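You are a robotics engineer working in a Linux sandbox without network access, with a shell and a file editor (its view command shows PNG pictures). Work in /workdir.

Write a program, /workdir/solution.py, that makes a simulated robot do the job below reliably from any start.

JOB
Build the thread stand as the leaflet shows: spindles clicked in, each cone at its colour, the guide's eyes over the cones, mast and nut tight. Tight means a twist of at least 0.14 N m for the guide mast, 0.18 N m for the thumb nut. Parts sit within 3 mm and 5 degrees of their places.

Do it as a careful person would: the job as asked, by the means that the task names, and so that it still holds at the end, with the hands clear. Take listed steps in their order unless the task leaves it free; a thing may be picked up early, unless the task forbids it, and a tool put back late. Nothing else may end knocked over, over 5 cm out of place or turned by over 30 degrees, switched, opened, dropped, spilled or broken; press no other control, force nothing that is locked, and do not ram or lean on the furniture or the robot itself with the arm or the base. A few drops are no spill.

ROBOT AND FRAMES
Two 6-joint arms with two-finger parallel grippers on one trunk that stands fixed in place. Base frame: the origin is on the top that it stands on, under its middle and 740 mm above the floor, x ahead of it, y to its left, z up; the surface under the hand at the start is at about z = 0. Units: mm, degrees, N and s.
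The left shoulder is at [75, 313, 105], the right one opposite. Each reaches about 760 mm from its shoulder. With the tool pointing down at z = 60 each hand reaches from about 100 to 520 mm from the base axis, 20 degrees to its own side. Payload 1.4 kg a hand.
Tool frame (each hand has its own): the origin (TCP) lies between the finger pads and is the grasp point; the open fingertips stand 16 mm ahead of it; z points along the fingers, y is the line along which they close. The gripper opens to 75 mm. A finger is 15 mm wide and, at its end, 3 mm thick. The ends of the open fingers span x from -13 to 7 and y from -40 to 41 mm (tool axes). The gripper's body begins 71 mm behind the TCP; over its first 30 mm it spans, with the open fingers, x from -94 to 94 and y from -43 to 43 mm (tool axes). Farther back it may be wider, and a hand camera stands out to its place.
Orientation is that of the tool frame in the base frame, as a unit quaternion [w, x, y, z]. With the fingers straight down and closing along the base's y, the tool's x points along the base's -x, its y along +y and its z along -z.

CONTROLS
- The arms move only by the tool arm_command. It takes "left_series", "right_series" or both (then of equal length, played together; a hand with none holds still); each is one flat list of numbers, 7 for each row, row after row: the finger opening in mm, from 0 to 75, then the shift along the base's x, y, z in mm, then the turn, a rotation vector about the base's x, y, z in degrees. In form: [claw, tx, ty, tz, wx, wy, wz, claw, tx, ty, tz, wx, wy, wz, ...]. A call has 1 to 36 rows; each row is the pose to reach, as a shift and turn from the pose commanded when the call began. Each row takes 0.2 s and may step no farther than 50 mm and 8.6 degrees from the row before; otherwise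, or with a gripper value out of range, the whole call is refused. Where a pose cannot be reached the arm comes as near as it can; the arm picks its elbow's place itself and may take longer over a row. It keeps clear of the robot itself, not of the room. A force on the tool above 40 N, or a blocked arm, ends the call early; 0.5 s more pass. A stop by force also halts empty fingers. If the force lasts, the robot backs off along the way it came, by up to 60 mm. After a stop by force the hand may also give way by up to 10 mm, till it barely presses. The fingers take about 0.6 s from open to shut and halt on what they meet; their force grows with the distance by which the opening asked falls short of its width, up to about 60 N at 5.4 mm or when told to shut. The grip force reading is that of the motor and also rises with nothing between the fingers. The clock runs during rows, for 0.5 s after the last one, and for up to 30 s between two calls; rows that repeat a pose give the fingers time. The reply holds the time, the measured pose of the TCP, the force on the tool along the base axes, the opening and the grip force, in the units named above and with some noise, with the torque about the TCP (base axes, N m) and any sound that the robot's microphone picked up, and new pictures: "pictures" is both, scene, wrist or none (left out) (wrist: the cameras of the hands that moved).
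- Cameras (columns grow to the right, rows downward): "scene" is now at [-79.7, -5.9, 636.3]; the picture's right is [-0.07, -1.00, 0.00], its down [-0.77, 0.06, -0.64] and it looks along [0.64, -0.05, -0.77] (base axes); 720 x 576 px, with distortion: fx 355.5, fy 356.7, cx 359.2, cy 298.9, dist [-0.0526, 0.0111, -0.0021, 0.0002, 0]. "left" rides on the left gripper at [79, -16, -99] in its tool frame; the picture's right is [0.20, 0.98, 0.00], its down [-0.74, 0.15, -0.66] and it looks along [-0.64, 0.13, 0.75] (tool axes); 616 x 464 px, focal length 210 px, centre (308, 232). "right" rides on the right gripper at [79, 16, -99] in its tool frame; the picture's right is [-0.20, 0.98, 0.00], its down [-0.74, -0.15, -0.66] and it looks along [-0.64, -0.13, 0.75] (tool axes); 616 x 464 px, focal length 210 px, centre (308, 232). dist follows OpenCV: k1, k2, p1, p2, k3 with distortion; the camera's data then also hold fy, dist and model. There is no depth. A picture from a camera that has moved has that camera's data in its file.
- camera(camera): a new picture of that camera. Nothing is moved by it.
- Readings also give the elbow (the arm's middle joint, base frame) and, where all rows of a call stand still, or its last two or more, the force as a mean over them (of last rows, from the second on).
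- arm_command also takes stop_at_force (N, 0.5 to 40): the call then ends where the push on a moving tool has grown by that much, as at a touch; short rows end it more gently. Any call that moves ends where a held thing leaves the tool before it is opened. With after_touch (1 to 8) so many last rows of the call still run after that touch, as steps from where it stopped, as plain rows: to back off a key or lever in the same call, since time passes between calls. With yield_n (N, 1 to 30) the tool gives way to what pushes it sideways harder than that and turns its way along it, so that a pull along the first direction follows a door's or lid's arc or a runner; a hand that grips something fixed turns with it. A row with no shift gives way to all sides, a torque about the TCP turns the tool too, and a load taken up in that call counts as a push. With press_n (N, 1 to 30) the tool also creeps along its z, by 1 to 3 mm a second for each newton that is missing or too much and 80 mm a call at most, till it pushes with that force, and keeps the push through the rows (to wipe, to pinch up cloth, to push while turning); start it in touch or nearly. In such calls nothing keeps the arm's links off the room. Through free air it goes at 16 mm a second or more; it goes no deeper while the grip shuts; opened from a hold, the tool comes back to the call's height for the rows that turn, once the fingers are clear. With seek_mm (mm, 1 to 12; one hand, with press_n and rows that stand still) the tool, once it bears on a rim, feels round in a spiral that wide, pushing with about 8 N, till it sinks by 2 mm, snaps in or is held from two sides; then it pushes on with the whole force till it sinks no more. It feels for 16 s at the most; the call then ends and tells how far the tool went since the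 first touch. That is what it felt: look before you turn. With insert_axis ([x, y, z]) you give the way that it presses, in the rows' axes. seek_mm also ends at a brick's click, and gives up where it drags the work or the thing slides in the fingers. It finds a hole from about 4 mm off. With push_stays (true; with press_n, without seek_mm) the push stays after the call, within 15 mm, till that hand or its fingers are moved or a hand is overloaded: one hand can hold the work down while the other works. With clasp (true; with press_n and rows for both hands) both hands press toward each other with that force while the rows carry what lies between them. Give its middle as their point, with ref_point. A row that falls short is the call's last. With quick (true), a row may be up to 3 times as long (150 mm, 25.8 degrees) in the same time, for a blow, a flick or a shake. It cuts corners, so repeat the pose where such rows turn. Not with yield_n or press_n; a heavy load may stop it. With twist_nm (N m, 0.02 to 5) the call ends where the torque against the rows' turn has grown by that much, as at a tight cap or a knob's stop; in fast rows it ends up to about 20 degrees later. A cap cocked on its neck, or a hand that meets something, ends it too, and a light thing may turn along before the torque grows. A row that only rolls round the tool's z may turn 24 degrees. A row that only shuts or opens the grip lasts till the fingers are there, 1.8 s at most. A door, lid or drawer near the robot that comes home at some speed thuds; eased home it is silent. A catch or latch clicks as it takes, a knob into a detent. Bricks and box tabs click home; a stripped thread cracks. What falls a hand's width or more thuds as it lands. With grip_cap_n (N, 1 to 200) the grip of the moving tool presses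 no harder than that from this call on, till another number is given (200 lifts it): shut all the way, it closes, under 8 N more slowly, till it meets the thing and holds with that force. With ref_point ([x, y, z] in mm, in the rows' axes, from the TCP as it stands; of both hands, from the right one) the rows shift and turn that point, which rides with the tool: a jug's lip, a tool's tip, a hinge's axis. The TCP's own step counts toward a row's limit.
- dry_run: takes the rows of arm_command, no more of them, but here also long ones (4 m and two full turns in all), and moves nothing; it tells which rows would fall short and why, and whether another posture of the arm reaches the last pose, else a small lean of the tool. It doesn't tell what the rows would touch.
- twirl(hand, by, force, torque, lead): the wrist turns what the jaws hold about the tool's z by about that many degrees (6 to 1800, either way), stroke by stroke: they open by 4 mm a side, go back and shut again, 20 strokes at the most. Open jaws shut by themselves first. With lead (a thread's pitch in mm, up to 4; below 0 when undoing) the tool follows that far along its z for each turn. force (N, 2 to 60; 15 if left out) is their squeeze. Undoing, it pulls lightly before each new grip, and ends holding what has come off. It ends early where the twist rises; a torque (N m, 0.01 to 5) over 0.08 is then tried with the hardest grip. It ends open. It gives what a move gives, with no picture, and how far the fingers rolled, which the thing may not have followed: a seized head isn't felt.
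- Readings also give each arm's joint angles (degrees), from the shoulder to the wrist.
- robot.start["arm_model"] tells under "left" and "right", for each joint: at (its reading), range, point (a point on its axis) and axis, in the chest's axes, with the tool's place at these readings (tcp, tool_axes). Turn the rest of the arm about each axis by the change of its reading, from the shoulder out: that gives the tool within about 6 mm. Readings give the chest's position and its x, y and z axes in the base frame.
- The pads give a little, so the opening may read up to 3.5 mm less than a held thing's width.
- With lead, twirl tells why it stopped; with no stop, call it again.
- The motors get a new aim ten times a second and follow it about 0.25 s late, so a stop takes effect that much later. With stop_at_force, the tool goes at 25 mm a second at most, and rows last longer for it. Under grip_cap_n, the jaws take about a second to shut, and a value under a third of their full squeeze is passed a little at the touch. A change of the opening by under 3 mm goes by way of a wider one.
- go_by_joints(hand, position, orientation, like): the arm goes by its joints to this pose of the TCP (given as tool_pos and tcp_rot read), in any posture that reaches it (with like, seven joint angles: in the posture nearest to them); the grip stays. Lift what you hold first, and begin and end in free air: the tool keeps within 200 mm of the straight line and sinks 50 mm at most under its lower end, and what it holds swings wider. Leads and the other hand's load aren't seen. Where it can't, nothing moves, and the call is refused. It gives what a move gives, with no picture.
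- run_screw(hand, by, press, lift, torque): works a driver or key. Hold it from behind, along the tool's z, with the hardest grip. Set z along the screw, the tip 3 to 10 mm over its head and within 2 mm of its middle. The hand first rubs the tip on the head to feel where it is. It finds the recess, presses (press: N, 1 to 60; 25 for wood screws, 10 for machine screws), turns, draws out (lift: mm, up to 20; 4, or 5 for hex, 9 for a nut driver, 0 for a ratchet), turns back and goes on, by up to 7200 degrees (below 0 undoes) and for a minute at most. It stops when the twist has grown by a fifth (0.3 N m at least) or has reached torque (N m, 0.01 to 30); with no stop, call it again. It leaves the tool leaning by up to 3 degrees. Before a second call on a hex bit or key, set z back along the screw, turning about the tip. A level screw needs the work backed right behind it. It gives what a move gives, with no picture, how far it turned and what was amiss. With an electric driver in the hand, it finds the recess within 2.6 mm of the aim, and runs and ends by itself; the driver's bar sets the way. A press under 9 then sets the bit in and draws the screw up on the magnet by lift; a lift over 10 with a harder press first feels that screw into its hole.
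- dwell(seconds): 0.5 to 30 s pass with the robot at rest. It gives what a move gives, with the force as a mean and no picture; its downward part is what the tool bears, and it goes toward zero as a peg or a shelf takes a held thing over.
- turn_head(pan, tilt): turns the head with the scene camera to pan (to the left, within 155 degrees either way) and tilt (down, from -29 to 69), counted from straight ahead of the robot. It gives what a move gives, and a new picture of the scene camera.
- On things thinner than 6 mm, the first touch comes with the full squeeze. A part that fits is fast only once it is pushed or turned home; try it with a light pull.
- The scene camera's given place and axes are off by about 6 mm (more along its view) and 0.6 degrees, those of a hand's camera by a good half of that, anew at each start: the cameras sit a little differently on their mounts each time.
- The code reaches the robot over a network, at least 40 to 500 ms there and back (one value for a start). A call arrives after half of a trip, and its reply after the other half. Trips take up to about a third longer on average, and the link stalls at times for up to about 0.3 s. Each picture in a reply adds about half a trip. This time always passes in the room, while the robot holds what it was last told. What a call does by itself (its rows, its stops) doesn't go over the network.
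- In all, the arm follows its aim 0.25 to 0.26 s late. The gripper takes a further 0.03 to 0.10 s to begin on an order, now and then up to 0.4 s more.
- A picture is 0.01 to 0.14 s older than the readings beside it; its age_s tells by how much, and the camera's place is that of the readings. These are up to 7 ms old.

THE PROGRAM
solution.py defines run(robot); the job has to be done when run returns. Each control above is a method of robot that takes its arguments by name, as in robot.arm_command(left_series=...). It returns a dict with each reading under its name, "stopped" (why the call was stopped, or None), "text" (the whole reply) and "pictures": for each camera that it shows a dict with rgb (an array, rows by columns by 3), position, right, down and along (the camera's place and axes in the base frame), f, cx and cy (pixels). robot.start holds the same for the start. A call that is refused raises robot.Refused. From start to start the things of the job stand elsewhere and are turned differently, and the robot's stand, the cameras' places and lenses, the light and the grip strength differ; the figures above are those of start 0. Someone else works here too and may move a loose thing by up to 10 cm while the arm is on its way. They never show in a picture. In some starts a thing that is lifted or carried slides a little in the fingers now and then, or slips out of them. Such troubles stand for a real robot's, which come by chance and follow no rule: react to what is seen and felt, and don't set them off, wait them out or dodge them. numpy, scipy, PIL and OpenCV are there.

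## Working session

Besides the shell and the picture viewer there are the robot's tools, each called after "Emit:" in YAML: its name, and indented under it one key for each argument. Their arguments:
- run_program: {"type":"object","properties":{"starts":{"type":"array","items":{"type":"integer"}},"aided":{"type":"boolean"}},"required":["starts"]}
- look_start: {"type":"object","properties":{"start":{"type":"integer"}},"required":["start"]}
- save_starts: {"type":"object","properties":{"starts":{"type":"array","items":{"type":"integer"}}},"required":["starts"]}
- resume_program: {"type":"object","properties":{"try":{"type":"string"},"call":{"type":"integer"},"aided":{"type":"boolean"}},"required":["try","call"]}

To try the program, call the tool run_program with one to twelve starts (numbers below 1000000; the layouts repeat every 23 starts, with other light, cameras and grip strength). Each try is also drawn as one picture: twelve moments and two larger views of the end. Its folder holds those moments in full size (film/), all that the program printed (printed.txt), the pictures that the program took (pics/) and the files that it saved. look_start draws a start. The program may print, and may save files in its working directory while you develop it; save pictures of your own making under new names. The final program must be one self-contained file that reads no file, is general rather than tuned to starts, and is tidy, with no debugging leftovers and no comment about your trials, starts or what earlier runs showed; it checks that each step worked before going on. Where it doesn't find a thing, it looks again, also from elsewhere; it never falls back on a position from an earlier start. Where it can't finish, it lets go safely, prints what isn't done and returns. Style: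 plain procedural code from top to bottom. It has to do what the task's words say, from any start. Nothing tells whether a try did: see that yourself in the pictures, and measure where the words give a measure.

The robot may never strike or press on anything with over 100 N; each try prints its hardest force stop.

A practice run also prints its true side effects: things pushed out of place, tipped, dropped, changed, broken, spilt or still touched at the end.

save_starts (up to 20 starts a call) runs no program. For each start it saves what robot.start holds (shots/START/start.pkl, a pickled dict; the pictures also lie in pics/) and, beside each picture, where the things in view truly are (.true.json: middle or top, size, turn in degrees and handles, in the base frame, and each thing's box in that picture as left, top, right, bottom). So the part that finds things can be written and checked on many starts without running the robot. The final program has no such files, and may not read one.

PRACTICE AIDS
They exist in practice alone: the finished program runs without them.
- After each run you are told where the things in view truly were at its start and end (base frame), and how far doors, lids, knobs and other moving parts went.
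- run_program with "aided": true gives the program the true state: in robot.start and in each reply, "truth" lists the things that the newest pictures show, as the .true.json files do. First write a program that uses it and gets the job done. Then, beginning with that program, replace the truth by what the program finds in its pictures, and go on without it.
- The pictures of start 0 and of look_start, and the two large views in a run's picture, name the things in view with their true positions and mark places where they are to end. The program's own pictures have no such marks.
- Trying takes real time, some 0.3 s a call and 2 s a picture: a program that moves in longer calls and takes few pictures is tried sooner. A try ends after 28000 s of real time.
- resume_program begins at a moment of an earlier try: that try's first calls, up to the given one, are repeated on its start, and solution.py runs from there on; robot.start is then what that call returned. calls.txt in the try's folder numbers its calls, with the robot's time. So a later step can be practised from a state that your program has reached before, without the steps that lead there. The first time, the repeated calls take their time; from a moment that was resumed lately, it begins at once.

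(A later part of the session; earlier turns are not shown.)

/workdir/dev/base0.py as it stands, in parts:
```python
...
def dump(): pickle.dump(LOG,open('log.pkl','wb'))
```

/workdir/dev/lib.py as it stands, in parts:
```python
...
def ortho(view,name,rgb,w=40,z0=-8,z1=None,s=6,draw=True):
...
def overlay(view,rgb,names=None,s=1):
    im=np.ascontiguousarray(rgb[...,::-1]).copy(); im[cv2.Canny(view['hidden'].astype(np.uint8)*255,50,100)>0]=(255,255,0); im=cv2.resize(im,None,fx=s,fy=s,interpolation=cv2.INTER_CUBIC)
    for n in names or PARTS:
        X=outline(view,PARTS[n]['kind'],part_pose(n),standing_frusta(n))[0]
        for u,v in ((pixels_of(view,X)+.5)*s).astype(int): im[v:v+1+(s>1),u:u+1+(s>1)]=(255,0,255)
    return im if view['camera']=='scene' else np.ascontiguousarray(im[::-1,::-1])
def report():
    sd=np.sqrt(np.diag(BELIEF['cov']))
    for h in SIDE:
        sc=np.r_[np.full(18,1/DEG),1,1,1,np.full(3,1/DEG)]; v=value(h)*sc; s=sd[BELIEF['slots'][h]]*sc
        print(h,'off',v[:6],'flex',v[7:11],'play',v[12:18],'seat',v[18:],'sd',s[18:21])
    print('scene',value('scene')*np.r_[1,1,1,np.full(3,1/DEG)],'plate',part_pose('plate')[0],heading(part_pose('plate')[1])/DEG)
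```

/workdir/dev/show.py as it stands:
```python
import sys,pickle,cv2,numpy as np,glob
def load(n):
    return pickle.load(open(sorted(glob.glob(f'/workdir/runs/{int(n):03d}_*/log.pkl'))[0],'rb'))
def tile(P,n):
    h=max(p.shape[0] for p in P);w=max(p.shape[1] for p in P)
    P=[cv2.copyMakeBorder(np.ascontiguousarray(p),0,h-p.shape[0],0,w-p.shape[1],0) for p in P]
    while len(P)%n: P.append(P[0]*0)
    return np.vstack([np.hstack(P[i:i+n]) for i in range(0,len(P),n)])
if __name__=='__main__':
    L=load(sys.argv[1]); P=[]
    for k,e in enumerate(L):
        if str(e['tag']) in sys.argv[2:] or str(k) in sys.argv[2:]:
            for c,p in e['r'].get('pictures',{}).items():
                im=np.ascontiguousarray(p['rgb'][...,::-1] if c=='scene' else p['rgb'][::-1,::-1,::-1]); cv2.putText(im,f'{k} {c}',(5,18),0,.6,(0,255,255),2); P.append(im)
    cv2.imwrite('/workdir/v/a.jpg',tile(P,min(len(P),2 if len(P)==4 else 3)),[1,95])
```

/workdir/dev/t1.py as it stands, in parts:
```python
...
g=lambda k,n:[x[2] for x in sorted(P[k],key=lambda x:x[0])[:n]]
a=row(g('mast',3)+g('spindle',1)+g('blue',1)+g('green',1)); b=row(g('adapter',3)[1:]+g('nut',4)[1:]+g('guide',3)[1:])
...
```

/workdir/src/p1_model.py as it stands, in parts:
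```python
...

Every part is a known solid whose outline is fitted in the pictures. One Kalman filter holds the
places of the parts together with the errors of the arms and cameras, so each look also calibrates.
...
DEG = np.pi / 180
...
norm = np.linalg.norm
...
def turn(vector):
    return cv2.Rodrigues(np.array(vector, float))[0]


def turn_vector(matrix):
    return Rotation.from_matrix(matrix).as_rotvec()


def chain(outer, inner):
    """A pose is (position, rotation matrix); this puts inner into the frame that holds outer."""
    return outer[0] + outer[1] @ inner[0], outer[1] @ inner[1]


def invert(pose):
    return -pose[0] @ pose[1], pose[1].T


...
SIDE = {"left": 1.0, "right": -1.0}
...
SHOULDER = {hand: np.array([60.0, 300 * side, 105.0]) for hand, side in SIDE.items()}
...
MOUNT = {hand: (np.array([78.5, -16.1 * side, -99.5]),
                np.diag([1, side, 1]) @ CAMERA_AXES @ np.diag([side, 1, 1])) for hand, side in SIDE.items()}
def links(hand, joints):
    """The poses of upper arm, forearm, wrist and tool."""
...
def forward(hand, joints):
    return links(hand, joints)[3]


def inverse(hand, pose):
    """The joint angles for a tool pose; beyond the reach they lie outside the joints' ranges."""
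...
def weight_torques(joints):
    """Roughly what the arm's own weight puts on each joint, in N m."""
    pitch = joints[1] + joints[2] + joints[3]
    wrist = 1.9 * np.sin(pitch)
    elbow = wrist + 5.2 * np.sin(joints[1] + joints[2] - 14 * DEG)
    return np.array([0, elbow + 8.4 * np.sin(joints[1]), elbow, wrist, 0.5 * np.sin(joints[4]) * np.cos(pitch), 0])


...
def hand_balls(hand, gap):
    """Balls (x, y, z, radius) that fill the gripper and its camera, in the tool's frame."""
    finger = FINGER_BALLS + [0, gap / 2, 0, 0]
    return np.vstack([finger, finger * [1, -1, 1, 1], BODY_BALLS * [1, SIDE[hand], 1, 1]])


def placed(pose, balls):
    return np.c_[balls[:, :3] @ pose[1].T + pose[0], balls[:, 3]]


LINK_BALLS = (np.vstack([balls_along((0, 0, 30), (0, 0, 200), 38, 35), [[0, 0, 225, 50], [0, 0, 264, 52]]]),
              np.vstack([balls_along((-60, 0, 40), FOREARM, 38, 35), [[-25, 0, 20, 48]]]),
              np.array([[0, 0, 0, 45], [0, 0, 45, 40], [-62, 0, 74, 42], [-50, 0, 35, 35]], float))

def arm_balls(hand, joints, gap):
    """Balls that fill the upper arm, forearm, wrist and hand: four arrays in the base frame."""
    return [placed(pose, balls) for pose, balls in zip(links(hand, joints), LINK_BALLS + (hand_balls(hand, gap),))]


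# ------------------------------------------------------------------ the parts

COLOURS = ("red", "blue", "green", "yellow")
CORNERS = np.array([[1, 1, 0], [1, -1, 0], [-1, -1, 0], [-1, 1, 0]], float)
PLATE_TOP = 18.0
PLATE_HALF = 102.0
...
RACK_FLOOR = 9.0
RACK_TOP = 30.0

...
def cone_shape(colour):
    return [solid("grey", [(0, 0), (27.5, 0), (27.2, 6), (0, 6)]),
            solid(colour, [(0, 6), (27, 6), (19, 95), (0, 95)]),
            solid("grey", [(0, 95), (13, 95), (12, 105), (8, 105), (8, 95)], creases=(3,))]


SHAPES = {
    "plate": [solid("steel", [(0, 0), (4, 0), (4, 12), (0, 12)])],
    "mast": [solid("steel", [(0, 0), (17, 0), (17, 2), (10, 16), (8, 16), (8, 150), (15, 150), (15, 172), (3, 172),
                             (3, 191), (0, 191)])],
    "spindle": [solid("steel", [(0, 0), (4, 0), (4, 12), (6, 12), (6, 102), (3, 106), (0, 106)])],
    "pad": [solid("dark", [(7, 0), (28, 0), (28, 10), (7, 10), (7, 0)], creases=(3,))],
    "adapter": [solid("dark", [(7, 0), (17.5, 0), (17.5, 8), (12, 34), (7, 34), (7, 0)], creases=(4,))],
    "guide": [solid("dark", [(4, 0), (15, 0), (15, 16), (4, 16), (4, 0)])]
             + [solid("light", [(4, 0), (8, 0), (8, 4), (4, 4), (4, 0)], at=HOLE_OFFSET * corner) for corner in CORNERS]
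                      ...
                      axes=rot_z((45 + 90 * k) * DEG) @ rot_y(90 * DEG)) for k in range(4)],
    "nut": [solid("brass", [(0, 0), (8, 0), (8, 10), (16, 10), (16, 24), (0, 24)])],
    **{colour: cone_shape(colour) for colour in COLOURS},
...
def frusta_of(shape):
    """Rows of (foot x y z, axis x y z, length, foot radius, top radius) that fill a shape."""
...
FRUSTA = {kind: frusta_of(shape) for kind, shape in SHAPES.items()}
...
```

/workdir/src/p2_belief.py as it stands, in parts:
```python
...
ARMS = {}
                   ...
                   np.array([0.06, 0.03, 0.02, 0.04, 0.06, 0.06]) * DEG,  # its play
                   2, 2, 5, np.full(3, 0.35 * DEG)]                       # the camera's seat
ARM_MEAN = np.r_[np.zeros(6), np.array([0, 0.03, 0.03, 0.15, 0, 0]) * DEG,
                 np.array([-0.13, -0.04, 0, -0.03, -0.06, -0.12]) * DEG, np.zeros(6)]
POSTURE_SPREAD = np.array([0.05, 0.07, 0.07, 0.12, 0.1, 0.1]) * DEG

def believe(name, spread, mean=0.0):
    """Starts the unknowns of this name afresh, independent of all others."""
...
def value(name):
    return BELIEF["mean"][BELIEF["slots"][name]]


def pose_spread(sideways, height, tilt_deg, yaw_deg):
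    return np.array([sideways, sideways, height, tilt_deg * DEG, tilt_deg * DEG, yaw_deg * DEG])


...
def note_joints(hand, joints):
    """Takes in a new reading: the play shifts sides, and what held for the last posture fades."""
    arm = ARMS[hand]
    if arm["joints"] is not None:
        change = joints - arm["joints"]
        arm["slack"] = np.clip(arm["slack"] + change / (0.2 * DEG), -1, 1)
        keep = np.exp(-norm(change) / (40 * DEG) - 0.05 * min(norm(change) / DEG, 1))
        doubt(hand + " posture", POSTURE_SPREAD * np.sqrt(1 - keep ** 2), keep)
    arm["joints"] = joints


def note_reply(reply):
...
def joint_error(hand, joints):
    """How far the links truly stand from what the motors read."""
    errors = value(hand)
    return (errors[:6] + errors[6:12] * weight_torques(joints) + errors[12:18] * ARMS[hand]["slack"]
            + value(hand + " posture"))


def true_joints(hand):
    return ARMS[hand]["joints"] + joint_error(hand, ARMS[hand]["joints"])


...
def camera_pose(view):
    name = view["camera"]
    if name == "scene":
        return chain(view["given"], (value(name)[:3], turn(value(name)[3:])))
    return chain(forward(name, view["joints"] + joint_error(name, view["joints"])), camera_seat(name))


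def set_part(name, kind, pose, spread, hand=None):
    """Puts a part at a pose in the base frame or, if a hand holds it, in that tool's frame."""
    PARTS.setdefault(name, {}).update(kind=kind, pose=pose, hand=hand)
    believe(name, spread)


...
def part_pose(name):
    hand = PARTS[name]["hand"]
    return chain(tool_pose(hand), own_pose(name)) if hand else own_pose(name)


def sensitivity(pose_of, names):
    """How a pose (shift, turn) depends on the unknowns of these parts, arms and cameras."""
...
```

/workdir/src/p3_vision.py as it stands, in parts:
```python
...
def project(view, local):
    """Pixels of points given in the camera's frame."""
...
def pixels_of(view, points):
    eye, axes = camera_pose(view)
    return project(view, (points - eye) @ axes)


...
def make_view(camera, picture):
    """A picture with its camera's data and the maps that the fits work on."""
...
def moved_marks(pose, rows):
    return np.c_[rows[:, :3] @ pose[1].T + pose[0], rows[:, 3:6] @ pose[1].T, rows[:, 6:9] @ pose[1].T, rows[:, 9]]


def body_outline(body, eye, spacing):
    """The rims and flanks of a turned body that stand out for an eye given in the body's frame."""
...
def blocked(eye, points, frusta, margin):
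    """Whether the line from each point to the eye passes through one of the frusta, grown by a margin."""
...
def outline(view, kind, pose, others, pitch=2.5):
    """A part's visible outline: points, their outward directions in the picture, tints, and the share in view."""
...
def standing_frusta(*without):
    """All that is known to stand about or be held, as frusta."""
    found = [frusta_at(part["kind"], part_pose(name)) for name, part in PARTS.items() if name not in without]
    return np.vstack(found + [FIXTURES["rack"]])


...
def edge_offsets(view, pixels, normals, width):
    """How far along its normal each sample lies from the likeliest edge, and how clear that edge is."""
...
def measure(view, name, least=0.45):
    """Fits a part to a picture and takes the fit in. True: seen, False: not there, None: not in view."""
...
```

View /workdir/v/a.jpg

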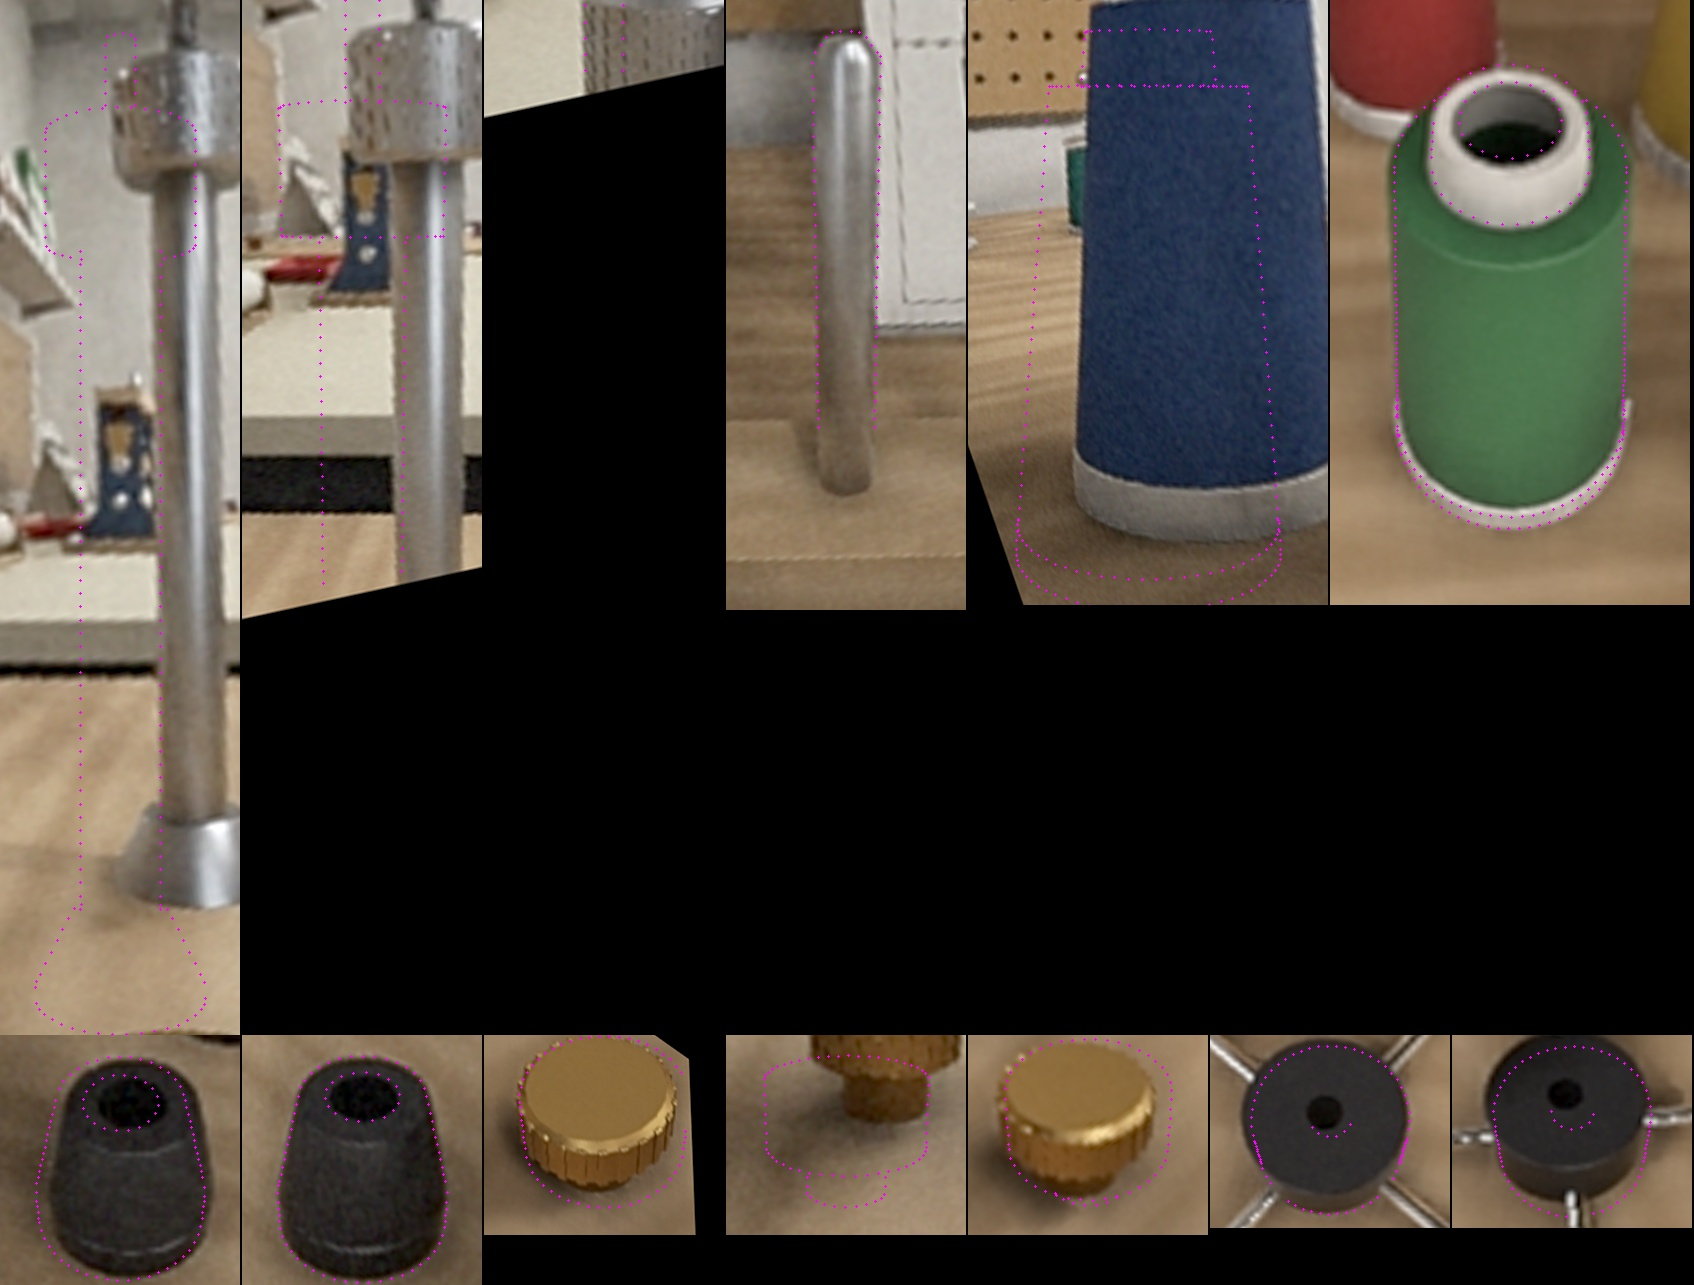

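```bash
cd /workdir/dev
python3 - <<'EOF'
s=open('../src/p1_model.py').read()
s=s.replace("PLATE_TOP = 18.0","PLATE_TOP = 20.0").replace("RACK_TOP = 30.0","RACK_TOP = 24.0")
s=s.replace("[(0, 0), (17, 0), (17, 2), (10, 16), (8, 16), (8, 150), (15, 150), (15, 172), (3, 172),","[(0, 0), (17, 0), (11, 16), (7, 16), (7, 150), (14, 150), (14, 172), (3, 172),")
s=s.replace("(17.5, 8), (12, 34), (7, 34)","(17.5, 6), (12, 34), (7, 34)").replace("(8, 10), (16, 10), (16, 24), (0, 24)","(8, 11), (15, 11), (15, 22.5), (13.5, 24), (0, 24)")
open('../src/p1_model.py','w').write(s)
EOF
cat > t2.py <<'EOF'
src=open('t1.py').read()
from scipy.optimize import least_squares
from scipy.spatial import cKDTree
exec(src.split('P={}')[0])
import copy
believe('left',ARM_SPREAD*.01,ARM_MEAN+np.r_[np.array([-1.1,-1,1,.4,-4.1,1.7])*DEG,np.zeros(18)]);believe('right',ARM_SPREAD*.01,ARM_MEAN+np.r_[np.array([-.55,1.2,-1,1.3,-2.7,0])*DEG,np.zeros(14),8,0,0,0])
VS=[]
for k,e in enumerate(L):
    note_reply(e['r'])
    if k<5 or e['name']=='start' and k>50: continue
    for c,p in e['r'].get('pictures',{}).items():
        if c=='scene' and k>6: continue
        VS.append((k,c,p,copy.deepcopy(ARMS)))
for rnd in range(3):
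  P={};OBS=[];OUT=[]
  for k,c,p,A in VS:
        ARMS.update(copy.deepcopy(A)); v=make_view(c,p); seen=[]
        if c!='scene': believe(c+' posture',POSTURE_SPREAD*10)
        dist=lambda n:norm(part_pose(n)[0]-camera_pose(v)[0])
        for n in sorted(PARTS,key=lambda n:dist(n)-200*(n=='plate')+300*(n[:4] in('mast','spin'))):
            if c!='scene' and dist(n)>520: continue
            if measure(v,n,.5): seen.append(n)
        for n in seen:
            kind=PARTS[n]['kind']
            if c!='scene' and dist(n)<300:
                pose=PARTS[n]['fit']['pose']; X,N,_,_=outline(v,kind,pose,standing_frusta(n)); px=pixels_of(v,X); o,cl=edge_offsets(v,px,N,1.5)
                OBS.append((kind,chain(invert(pose),camera_pose(v)),(px+N*o[:,None])[cl>.6],{a:v[a] for a in('lens','dist')}))
                if k>45: P.setdefault(kind,[]).append((dist(n),k,ortho(v,n,p['rgb'],w=36 if kind in COLOURS+('pad',) else 24,s=5)))
        if c!='scene' and seen:
            sl=BELIEF['slots'][c+' posture']; J=sensitivity(lambda:camera_pose(v),[c])[:,sl]
            OUT.append(dict(k=k,h=c,q=v['joints'],slack=ARMS[c]['slack'].copy(),pose=camera_pose(v),cov=J@BELIEF['cov'][np.ix_(sl,sl)]@J.T,seen=seen))
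  for kinds in [('pad',),('adapter',),('nut',),('mast',),('spindle',),('guide',),COLOURS]:
    nb=2 if kinds[0]=='guide' else len(SHAPES[kinds[0]]); B=[b['profile'].copy() for b in SHAPES[kinds[0]][:nb]]
    keys=sorted({(i,j,x) for i,b in enumerate(B) for j in (0,1) for x in b[:,j] if x>0})
    def setp(x):
        m={k:k[2]+d for k,d in zip(keys,x)}
        for kk in kinds:
            for i,b in enumerate(SHAPES[kk]):
                if b['colour']=='wire': continue
                i=min(i,nb-1); b['profile']=np.array([[m.get((i,j,r[j]),r[j]) for j in (0,1)] for r in B[i]])
    def f(x):
        setp(x); out=[]
        for kind,cam,E,lv in OBS:
            if kind not in kinds or not len(E): continue
            rows=np.vstack([moved_marks(b['pose'],body_outline(b,(cam[0]-b['pose'][0])@b['pose'][1],1.)) for b in SHAPES[kind] if b['colour']!='wire']); rows=rows[~blocked(cam[0],rows[:,:3],FRUSTA[kind],-1.2)]
            lo=(rows[:,:3]-cam[0])@cam[1]; px=project(lv,lo); N=(project(lv,lo+.1*rows[:,3:6]@cam[1])-px)[:,::-1]*[1,-1]; N/=norm(N,axis=1)[:,None]
            N*=np.sign(((project(lv,lo+.1*rows[:,6:9]@cam[1])-px)*N).sum(1))[:,None]
            i=cKDTree(px).query(E)[1]; out.append(((E-px[i])*N[i]).sum(1))
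        return np.concatenate(out+[x*.5])
    s=least_squares(f,np.zeros(len(keys)),loss='cauchy',f_scale=.6,max_nfev=6); setp(s.x)
    for kk in kinds: FRUSTA[kk]=frusta_of(SHAPES[kk])
    if rnd==2: print(kinds[0],np.median(abs(s.fun)).round(2),[b['profile'].round(1).tolist() for b in SHAPES[kinds[0]][:nb]])
print([(n,part_pose(n)[0]) for n in('plate','mast','nut')])
pickle.dump(OUT,open('OUT0.pkl','wb'))
exec('def row'+src.split('def row')[1])
EOF
time python3 t2.py
cat > t3.py <<'EOF'
exec(open('lib.py').read())
from scipy.optimize import least_squares
OUT=pickle.load(open('OUT0.pkl','rb'))
def fit(h,**sp):
    V=[o for o in OUT if o['h']==h]
    spec=dict(off=[3]*6,seat=[3,3,8,.4,.4,.4],play=[.2]*6); spec.update(sp); names=list(spec); sig=np.concatenate([spec[n] for n in names]); ix=np.cumsum([0]+[len(spec[n]) for n in names])
    un=lambda x:{n:(x*sig)[ix[i]:ix[i+1]] for i,n in enumerate(names)}
    def f(x,raw=False):
        P=un(x);g=lambda n:P.get(n,np.zeros(6));out=[]
        for v in V:
            q=v['q'];w=weight_torques(q); a=q+DEG*(g('off')+g('play')*v['slack']+g('flex')*w+g('gain')*q+g('sin')*np.sin(q)+g('cos')*np.cos(q)+g('sgn')*np.tanh(w/.2))
            c=chain(forward(h,a),chain(MOUNT[h],(g('seat')[:3],turn(g('seat')[3:]*DEG)))); c=chain((g('base')[:3]+SHOULDER[h],turn(g('base')[3:]*DEG)),(c[0]-SHOULDER[h],c[1]))
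            d=np.r_[v['pose'][0]-c[0],turn_vector(v['pose'][1]@c[1].T)]; out.append(d if raw else np.linalg.solve(np.linalg.cholesky(v['cov']+np.diag(pose_spread(.2,.2,.04,.04)**2)),d))
        return np.array(out) if raw else np.concatenate(out+[x])
    s=least_squares(f,np.zeros(len(sig)),loss='soft_l1',f_scale=2); print(h,len(V),list(sp),'cost',round(s.cost),{n:v.round(2).tolist() for n,v in un(s.x).items() if n!='play'}); return V,f(s.x,True)
for h in SIDE:
    fit(h);V,r=fit(h,flex=[.5]*6);fit(h,gain=[2]*6);fit(h,flex=[.5]*6,base=[5,5,5,1,1,1]);fit(h,flex=[.5]*6,gain=[2]*6);fit(h,flex=[.5]*6,sgn=[.3]*6)
    for v,d in list(zip(V,r))[-18 if h=='left' else -6:]: print(v['k'],len(v['seen']),d[:3],d[3:]/DEG,np.sqrt(np.diag(v['cov']))[:3])
EOF
python3 t3.py
```

```text
pad 0.51 [[[6.3, 0.0], [27.3, 0.0], [27.3, 10.6], [6.3, 10.6], [6.3, 0.0]]]
adapter 0.22 [[[6.3, 0.0], [17.2, 0.0], [17.2, 9.8], [12.4, 33.4], [6.3, 33.4], [6.3, 0.0]]]
nut 0.82 [[[0.0, 0.0], [8.7, 0.0], [8.7, 11.7], [14.6, 11.7], [14.6, 22.4], [12.2, 24.3], [0.0, 24.3]]]
mast 0.43 [[[0.0, 0.0], [16.3, 0.0], [10.5, 14.5], [7.0, 14.5], [7.0, 148.3], [14.0, 148.3], [14.0, 173.1], [3.0, 173.1], [3.0, 190.7], [0.0, 190.7]]]
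spindle 0.24 [[[0.0, 0.0], [4.0, 0.0], [4.0, 12.0], [5.9, 12.0], [5.9, 102.4], [4.8, 104.6], [0.0, 104.6]]]
guide 0.85 [[[5.4, 0.0], [15.4, 0.0], [15.4, 16.5], [5.4, 16.5], [5.4, 0.0]], [[3.3, 0.0], [7.5, 0.0], [7.5, 2.7], [3.3, 2.7], [3.3, 0.0]]]
red 0.33 [[[0.0, 0.0], [27.9, 0.0], [28.1, 6.7], [0.0, 6.7]], [[0.0, 2.5], [27.4, 2.5], [20.5, 94.8], [0.0, 94.8]], [[0.0, 96.1], [13.4, 96.1], [11.8, 104.8], [9.1, 104.8], [9.1, 96.1]]]
[('plate', array([351.83,  52.16,  19.71])), ('mast', array([ 240.8 , -431.34,    0.01])), ('nut', array([ 240.14, -307.84,   -0.03]))]
left 33 [] cost 902 {'off': [-1.33, 0.78, 0.34, -0.03, -4.23, 1.57], 'seat': [0.72, 3.67, -0.99, -0.64, -0.15, -0.14]}
left 33 ['flex'] cost 784 {'off': [-1.22, -0.51, -1.01, 0.31, -4.09, 1.65], 'seat': [-0.43, 2.21, 2.24, -0.65, -0.05, 0.01], 'flex': [0.0, 0.1, 0.23, 0.26, 1.3, 0.0]}
left 33 ['gain'] cost 724 {'off': [-1.84, 0.42, 0.56, 1.37, -4.32, 1.4], 'seat': [1.42, 1.43, 1.82, -0.63, -0.13, -0.16], 'gain': [-0.46, 0.36, -0.4, -0.68, -0.41, -0.16]}
left 33 ['flex', 'base'] cost 259 {'off': [-1.17, -0.08, 0.94, 0.93, -3.61, 1.5], 'seat': [1.71, 4.57, -0.2, -0.38, -0.16, -0.2], 'flex': [-0.0, 0.07, -0.03, 0.11, 0.4, -0.0], 'base': [5.35, -3.2, -8.03, -0.24, -1.65, -0.13]}
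left 33 ['flex', 'gain'] cost 685 {'off': [-1.78, -0.34, -0.96, -0.04, -4.25, 1.44], 'seat': [1.03, 2.37, 1.62, -0.47, -0.05, -0.07], 'flex': [0.0, 0.08, 0.31, 0.23, 0.19, 0.0], 'gain': [-0.45, -0.07, -0.27, 0.13, -0.14, -0.19]}
left 33 ['flex', 'sgn'] cost 762 {'off': [-1.27, -0.38, -0.96, 0.85, -4.13, 1.61], 'seat': [-0.25, 1.76, 2.79, -0.73, -0.07, -0.02], 'flex': [0.0, 0.09, 0.2, 0.6, -0.33, 0.0], 'sgn': [-0.0, -0.0, -0.01, -0.56, 0.57, 0.0]}
21 11 [-2.22  0.19 -2.27] [ 0.02 -0.42 -0.1 ] [0.39 0.42 0.38]
22 11 [-1.61  2.56 -3.97] [ 0.28 -0.66 -0.24] [0.3  0.34 0.33]
23 10 [ 0.03 -0.6  -0.57] [ 0.2  -0.1   0.13] [0.41 0.41 0.32]
45 7 [-0.83 -2.69 -3.78] [-2.04 -0.57  0.23] [0.57 0.82 0.8 ]
64 1 [0.29 2.22 3.48] [ 0.06 -1.83 -0.72] [1.92 1.93 1.4 ]
65 2 [ 1.45  0.95 -1.62] [ 0.19 -0.88 -0.43] [1.77 0.91 0.65]
66 3 [8.1  3.89 0.21] [ 0.2  -0.64 -1.33] [0.39 0.35 0.45]
67 5 [ 5.96  2.82 -1.67] [ 0.26 -0.64 -0.57] [0.51 0.49 0.48]
68 5 [ 6.47  1.81 -8.07] [-0.75 -0.53 -0.44] [0.33 0.32 0.41]
71 9 [ 0.08 -0.9   1.  ] [-1.69  0.24 -0.27] [0.34 0.4  0.31]
72 7 [-1.46 -2.28 -0.51] [-1.1  -0.45 -0.57] [0.35 0.32 0.45]
74 10 [-0.02 -0.47  0.28] [-0.35  0.49  0.18] [0.21 0.22 0.24]
90 7 [ 0.57 -0.79  0.56] [-0.01 -0.08  0.08] [0.26 0.27 0.29]
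91 7 [ 0.5  -0.84  0.64] [ 0.01 -0.05  0.07] [0.26 0.26 0.28]
92 7 [ 0.24 -0.54  0.43] [0.1  0.02 0.09] [0.26 0.27 0.28]
93 8 [ 0.47 -0.45  0.15] [-0.01 -0.15  0.08] [0.25 0.26 0.29]
94 7 [ 0.14 -0.63  0.54] [ 0.02 -0.11  0.08] [0.26 0.29 0.29]
95 7 [ 0.08 -0.64  0.57] [ 0.01 -0.1   0.08] [0.26 0.29 0.29]
right 24 [] cost 375 {'off': [-0.68, 0.97, -0.6, 1.59, -2.23, -0.02], 'seat': [-0.8, -1.77, 11.1, 0.33, -0.19, -0.13]}
right 24 ['flex'] cost 322 {'off': [-0.75, -0.1, -0.25, 1.19, -2.3, -0.07], 'seat': [-0.38, -1.66, 11.65, 0.36, -0.22, -0.18], 'flex': [-0.0, 0.11, -0.03, 0.61, -0.04, 0.0]}
right 24 ['gain'] cost 318 {'off': [-0.46, 0.8, 0.83, 1.42, -2.3, -0.07], 'seat': [-0.36, 0.14, 9.51, 0.47, -0.23, -0.18], 'gain': [-0.35, 0.02, -0.52, -0.47, 0.33, -0.2]}
right 24 ['flex', 'base'] cost 121 {'off': [-0.85, 0.52, 0.59, 1.23, -3.16, 0.05], 'seat': [-0.33, 0.83, 9.72, 0.41, -0.06, -0.03], 'flex': [0.0, 0.06, -0.06, 0.35, 1.23, -0.0], 'base': [3.45, 0.54, -3.52, -0.18, -1.45, -0.09]}
right 24 ['flex', 'gain'] cost 304 {'off': [-0.48, 0.25, -0.66, 0.23, -2.32, -0.09], 'seat': [-0.35, -0.56, 10.37, 0.4, -0.24, -0.19], 'flex': [0.0, 0.06, 0.09, 0.59, 0.31, 0.0], 'gain': [-0.33, 0.31, 0.05, 0.48, 0.21, -0.16]}
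right 24 ['flex', 'sgn'] cost 320 {'off': [-0.75, -0.04, 0.05, 1.02, -2.3, -0.06], 'seat': [-0.38, -1.68, 11.72, 0.34, -0.22, -0.18], 'flex': [-0.0, 0.1, -0.08, 0.57, -0.31, -0.0], 'sgn': [-0.0, -0.0, 0.0, 0.21, 0.11, 0.0]}
58 4 [0.49 1.22 1.81] [ 0.57  0.46 -0.22] [0.36 0.56 0.38]
59 5 [-1.15 -2.41  3.75] [ 1.24 -0.47  0.74] [0.39 0.44 0.27]
82 1 [ 0.75 -2.28 -0.1 ] [0.33 0.17 0.08] [2.69 2.   2.26]
84 1 [ 0.72 -2.27 -0.12] [0.3  0.15 0.1 ] [2.74 2.03 2.3 ]
86 1 [ 0.52 -2.43 -0.17] [0.28 0.19 0.08] [2.75 2.05 2.3 ]
88 1 [ 0.52 -2.37 -0.39] [0.27 0.26 0.08] [2.75 2.04 2.3 ]
real	1m5.997s
user	1m27.706s
sys	0m0.626s
```

View /workdir/v/a.jpg

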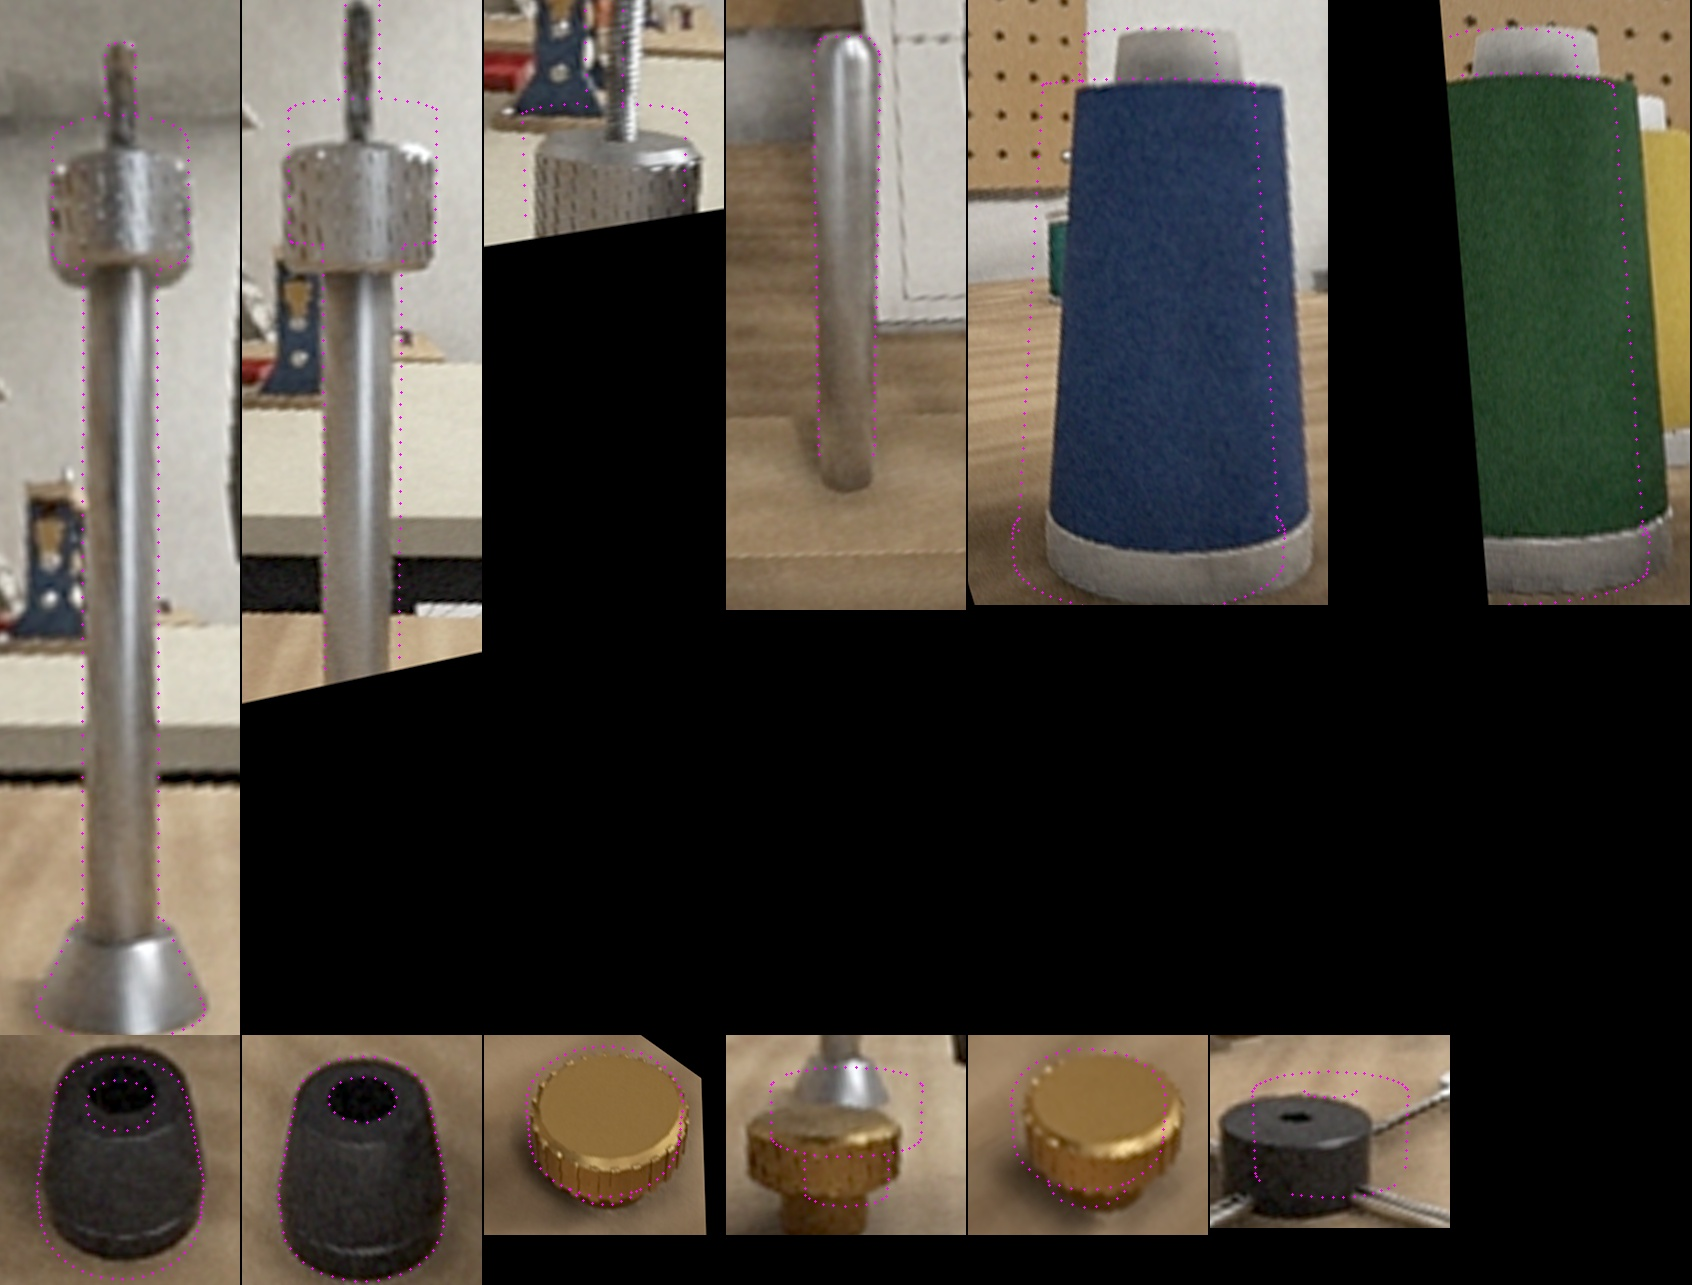

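```bash
cd /workdir/dev; python3 - <<'EOF'
s=open('../src/p1_model.py').read()
s=s.replace("[(0, 0), (17, 0), (11, 16), (7, 16), (7, 150), (14, 150), (14, 172), (3, 172),\n                             (3, 191), (0, 191)]","[(0, 0), (17, 0), (10, 14), (6.5, 14), (6.5, 144), (13.5, 144), (13.5, 165),\n                             (2.6, 165), (2.6, 191), (0, 191)]")
s=s.replace("(27.2, 6), (0, 6)","(27.2, 8), (0, 8)").replace("[(0, 6), (27, 6), (19, 95), (0, 95)]","[(0, 8), (27, 8), (20, 95), (0, 95)]").replace("(13, 95), (12, 105), (8, 105), (8, 95)","(12.8, 95), (11.6, 105), (9, 105), (9, 95)")
s=s.replace("[(4, 0), (15, 0), (15, 16), (4, 16), (4, 0)]","[(3.3, 0), (15, 0), (15, 16), (3.3, 16), (3.3, 0)], creases=(3,)").replace("(8, 0), (8, 11), (15, 11), (15, 22.5), (13.5, 24)","(8, 0), (8, 12), (15, 12), (15, 22.5), (13.5, 24)")
i=s.index("def arm_balls"); j=s.index("# ------------------------------------------------------------------ the parts")
s=s[:i]+s[j:]
open('../src/p1_model.py','w').write(s)
s=open('../src/p2_belief.py').read()
s=s.replace("""                   2, 2, 5, np.full(3, 0.35 * DEG)]                       # the camera's seat
""","""                   2, 2, 6, np.full(3, 0.35 * DEG),                       # the camera's seat
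                   3, 3, 3, np.array([1.2, 1.2, 0.1]) * DEG]              # the arm's footing
""").replace("* DEG, np.zeros(6)]\nPOST","* DEG, np.zeros(12)]\nPOST")
i=s.index("def true_joints"); j=s.index("def set_part")
s=s[:i]+'''def footing(hand):
    error = value(hand)[24:]
    axes = turn(error[3:])
    return SHOULDER[hand] + error[:3] - axes @ SHOULDER[hand], axes


def pose_at(hand, joints):
    """Where the tool truly is when the motors read these angles."""
    return chain(footing(hand), forward(hand, joints + joint_error(hand, joints)))


def joints_for(hand, pose):
    """What the motors read when the tool truly is at this pose."""
    joints = inverse(hand, chain(invert(footing(hand)), pose))
    return joints - joint_error(hand, joints)


def tool_pose(hand):
    return pose_at(hand, ARMS[hand]["joints"])


def arm_balls(hand, joints, gap):
    """Balls that fill the upper arm, forearm, wrist and hand: four arrays in the base frame."""
    foot = footing(hand)
    return [placed(chain(foot, pose), balls) for pose, balls
            in zip(links(hand, joints + joint_error(hand, joints)), LINK_BALLS + (hand_balls(hand, gap),))]


def camera_seat(hand):
    error = value(hand)[18:24]
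    return chain(MOUNT[hand], (error[:3], turn(error[3:])))


def camera_pose(view):
    name = view["camera"]
    if name == "scene":
        return chain(view["given"], (value(name)[:3], turn(value(name)[3:])))
    return chain(pose_at(name, view["joints"]), camera_seat(name))


'''+s[j:]
open('../src/p2_belief.py','w').write(s)
s=open('../src/p3_vision.py').read().replace('true_joints(hand)','arm["joints"]'); open('../src/p3_vision.py','w').write(s)
s=open('lib.py').read().replace("1,1,1,np.full(3,1/DEG)]; v=","1,1,1,np.full(3,1/DEG),1,1,1,np.full(3,1/DEG)]; v=").replace("'seat',v[18:]","'seat',v[18:24],'foot',v[24:]"); open('lib.py','w').write(s)
s=open('t2.py').read()
s=s.replace("np.array([-1.1,-1,1,.4,-4.1,1.7])*DEG,np.zeros(18)]","np.array([-1.17,0,.8,.9,-3.6,1.5])*DEG,np.zeros(18),5,-3,-8,-.004,-.028,0]").replace("np.array([-.55,1.2,-1,1.3,-2.7,0])*DEG,np.zeros(14),8,0,0,0]","np.array([-.85,.6,.3,1.3,-3.1,0])*DEG,np.zeros(14),9,0,0,0,3,0,-3,-.003,-.025,0]").replace("POSTURE_SPREAD*10","POSTURE_SPREAD*4").replace("ARM_SPREAD*.01","ARM_SPREAD*.5")
open('t2.py','w').write(s)
s=open('t3.py').read().replace("play=[.2]*6)","play=[.2]*6,base=[5,5,5,1.5,1.5,.1])").replace("fit(h,flex=[.5]*6,base=[5,5,5,1,1,1]);","").replace("-18 if h=='left' else -6","-15 if h=='left' else -6").replace(":]: print",":-4]: print"); open('t3.py','w').write(s)
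EOF
python3 t2.py; python3 t3.py; python3 -c "
import cv2; a=cv2.imread('../v/a.jpg'); cv2.imwrite('../v/a.jpg',cv2.resize(a,None,fx=.8,fy=.8,interpolation=cv2.INTER_AREA),[1,97])"
```

```text
pad 0.3 [[[6.3, 0.0], [27.6, 0.0], [27.6, 9.5], [6.3, 9.5], [6.3, 0.0]]]
adapter 0.47 [[[6.5, 0.0], [17.2, 0.0], [17.2, 9.8], [12.2, 33.9], [6.5, 33.9], [6.5, 0.0]]]
nut 0.85 [[[0.0, 0.0], [7.2, 0.0], [7.2, 13.6], [15.1, 13.6], [15.1, 22.4], [13.9, 22.3], [0.0, 22.3]]]
mast 0.34 [[[0.0, 0.0], [16.7, 0.0], [10.3, 13.6], [6.8, 13.6], [6.8, 145.1], [14.1, 145.1], [14.1, 165.1], [2.3, 165.1], [2.3, 191.9], [0.0, 191.9]]]
spindle 0.25 [[[0.0, 0.0], [4.0, 0.0], [4.0, 12.0], [5.9, 12.0], [5.9, 102.8], [5.0, 104.6], [0.0, 104.6]]]
guide 1.0 [[[2.4, 0.0], [14.5, 0.0], [14.5, 13.1], [2.4, 13.1], [2.4, 0.0]], [[3.9, 0.0], [7.4, 0.0], [7.4, 3.0], [3.9, 3.0], [3.9, 0.0]]]
red 0.6 [[[0.0, 0.0], [27.0, 0.0], [27.8, 7.7], [0.0, 7.7]], [[0.0, 9.2], [26.9, 9.2], [20.0, 95.4], [0.0, 95.4]], [[0.0, 94.4], [11.5, 94.4], [11.6, 104.8], [9.0, 104.8], [9.0, 94.4]]]
[('plate', array([352.27,  50.92,  19.5 ])), ('mast', array([ 242.14, -430.99,   -0.02])), ('nut', array([ 240.95, -307.96,   -0.07]))]
left 33 [] cost 148 {'off': [-1.06, 0.87, 0.5, 0.96, -3.49, 1.56], 'seat': [1.52, 4.71, 0.67, -0.15, -0.21, -0.23], 'base': [3.72, -3.98, -6.91, -0.12, -1.95, -0.0]}
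left 33 ['flex'] cost 111 {'off': [-1.11, 0.35, 0.65, 0.89, -3.59, 1.54], 'seat': [1.35, 4.58, 1.11, -0.27, -0.2, -0.22], 'base': [3.97, -4.2, -6.64, -0.25, -1.89, -0.0], 'flex': [-0.0, 0.06, -0.0, 0.22, 1.08, 0.0]}
left 33 ['gain'] cost 89 {'off': [-1.29, 1.0, 0.84, 1.4, -3.58, 1.49], 'seat': [1.58, 3.96, 1.39, -0.24, -0.19, -0.22], 'base': [3.18, -3.52, -5.83, -0.25, -1.92, -0.0], 'gain': [-0.22, 0.26, -0.29, -0.37, -0.41, -0.12]}
left 33 ['flex', 'gain'] cost 86 {'off': [-1.28, 0.67, 0.59, 1.46, -3.59, 1.51], 'seat': [1.57, 4.06, 1.44, -0.21, -0.19, -0.22], 'base': [2.98, -3.61, -5.76, -0.26, -1.9, -0.0], 'flex': [-0.0, 0.06, 0.07, -0.12, 0.34, -0.0], 'gain': [-0.23, -0.28, -0.36, -0.41, -0.22, -0.13]}
left 33 ['flex', 'sgn'] cost 105 {'off': [-1.12, 0.37, 0.59, 1.11, -3.59, 1.53], 'seat': [1.34, 4.49, 1.27, -0.33, -0.2, -0.22], 'base': [3.94, -4.15, -6.5, -0.25, -1.88, -0.0], 'flex': [0.0, 0.06, 0.0, 0.32, 0.06, -0.0], 'sgn': [-0.0, 0.0, 0.01, -0.26, 0.34, 0.0]}
45 6 [-0.43  0.32  1.97] [ 0.08  0.2  -0.16] [0.57 0.69 0.78]
64 1 [0.07 0.67 0.94] [ 0.03  0.01 -0.04] [0.89 0.98 1.07]
65 2 [0.03 0.43 0.86] [-0.09  0.24 -0.05] [0.88 0.59 0.89]
66 3 [0.65 0.65 0.84] [ 0.04 -0.05  0.07] [0.53 0.46 0.85]
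67 5 [-0.41  0.88 -1.25] [ 0.13 -0.23  0.14] [0.48 0.4  0.62]
68 5 [ 0.28 -1.1  -2.  ] [-0.09 -0.22  0.21] [0.43 0.45 0.44]
71 9 [-0.13  1.24  1.8 ] [-0.07  0.39 -0.32] [0.41 0.44 0.39]
72 7 [-0.03 -0.51 -0.21] [-0.02  0.17 -0.16] [0.48 0.39 0.47]
74 9 [-0.44  0.42  1.56] [0.07 0.11 0.06] [0.35 0.28 0.3 ]
90 7 [ 0.26 -0.49 -0.13] [-0.04 -0.02  0.06] [0.29 0.3  0.3 ]
91 7 [-0.01 -0.36  0.28] [-0.02  0.03  0.02] [0.29 0.3  0.29]
right 24 [] cost 67 {'off': [-0.81, 1.17, 0.15, 1.32, -3.05, 0.09], 'seat': [-0.37, 1.12, 9.88, 0.7, -0.07, -0.04], 'base': [3.63, -1.76, -4.96, 0.01, -1.58, -0.0]}
right 24 ['flex'] cost 58 {'off': [-0.76, 0.77, 0.07, 1.35, -3.0, 0.13], 'seat': [-0.39, 0.42, 10.62, 0.6, -0.08, -0.04], 'base': [4.05, -1.63, -4.69, 0.14, -1.61, -0.0], 'flex': [-0.0, 0.05, 0.0, 0.29, 0.97, 0.0]}
right 24 ['gain'] cost 45 {'off': [-0.46, 1.44, 0.33, 1.83, -3.08, 0.11], 'seat': [-0.41, 1.15, 10.14, 0.62, -0.06, -0.02], 'base': [3.37, -2.09, -4.78, 0.17, -1.77, -0.0], 'gain': [-0.42, 0.12, -0.19, -0.38, -0.59, -0.13]}
right 24 ['flex', 'gain'] cost 43 {'off': [-0.44, 1.01, 0.05, 1.5, -3.08, 0.1], 'seat': [-0.48, 1.05, 10.26, 0.6, -0.07, -0.03], 'base': [3.22, -2.21, -4.95, 0.18, -1.75, -0.0], 'flex': [-0.0, 0.07, -0.02, 0.23, -0.14, 0.0], 'gain': [-0.43, -0.26, -0.04, -0.13, -0.68, -0.13]}
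right 24 ['flex', 'sgn'] cost 56 {'off': [-0.75, 0.79, 0.12, 1.38, -3.0, 0.13], 'seat': [-0.38, 0.34, 10.81, 0.54, -0.07, -0.03], 'base': [4.11, -1.63, -4.58, 0.15, -1.63, -0.0], 'flex': [0.0, 0.05, -0.0, 0.3, 0.28, 0.0], 'sgn': [0.0, 0.01, 0.0, 0.03, 0.27, 0.0]}
58 5 [-0.03  0.84  2.36] [0.19 0.29 0.04] [0.44 0.46 0.45]
59 5 [-0.68 -1.48  1.25] [ 0.19 -0.05  0.45] [0.43 0.51 0.5 ]
```

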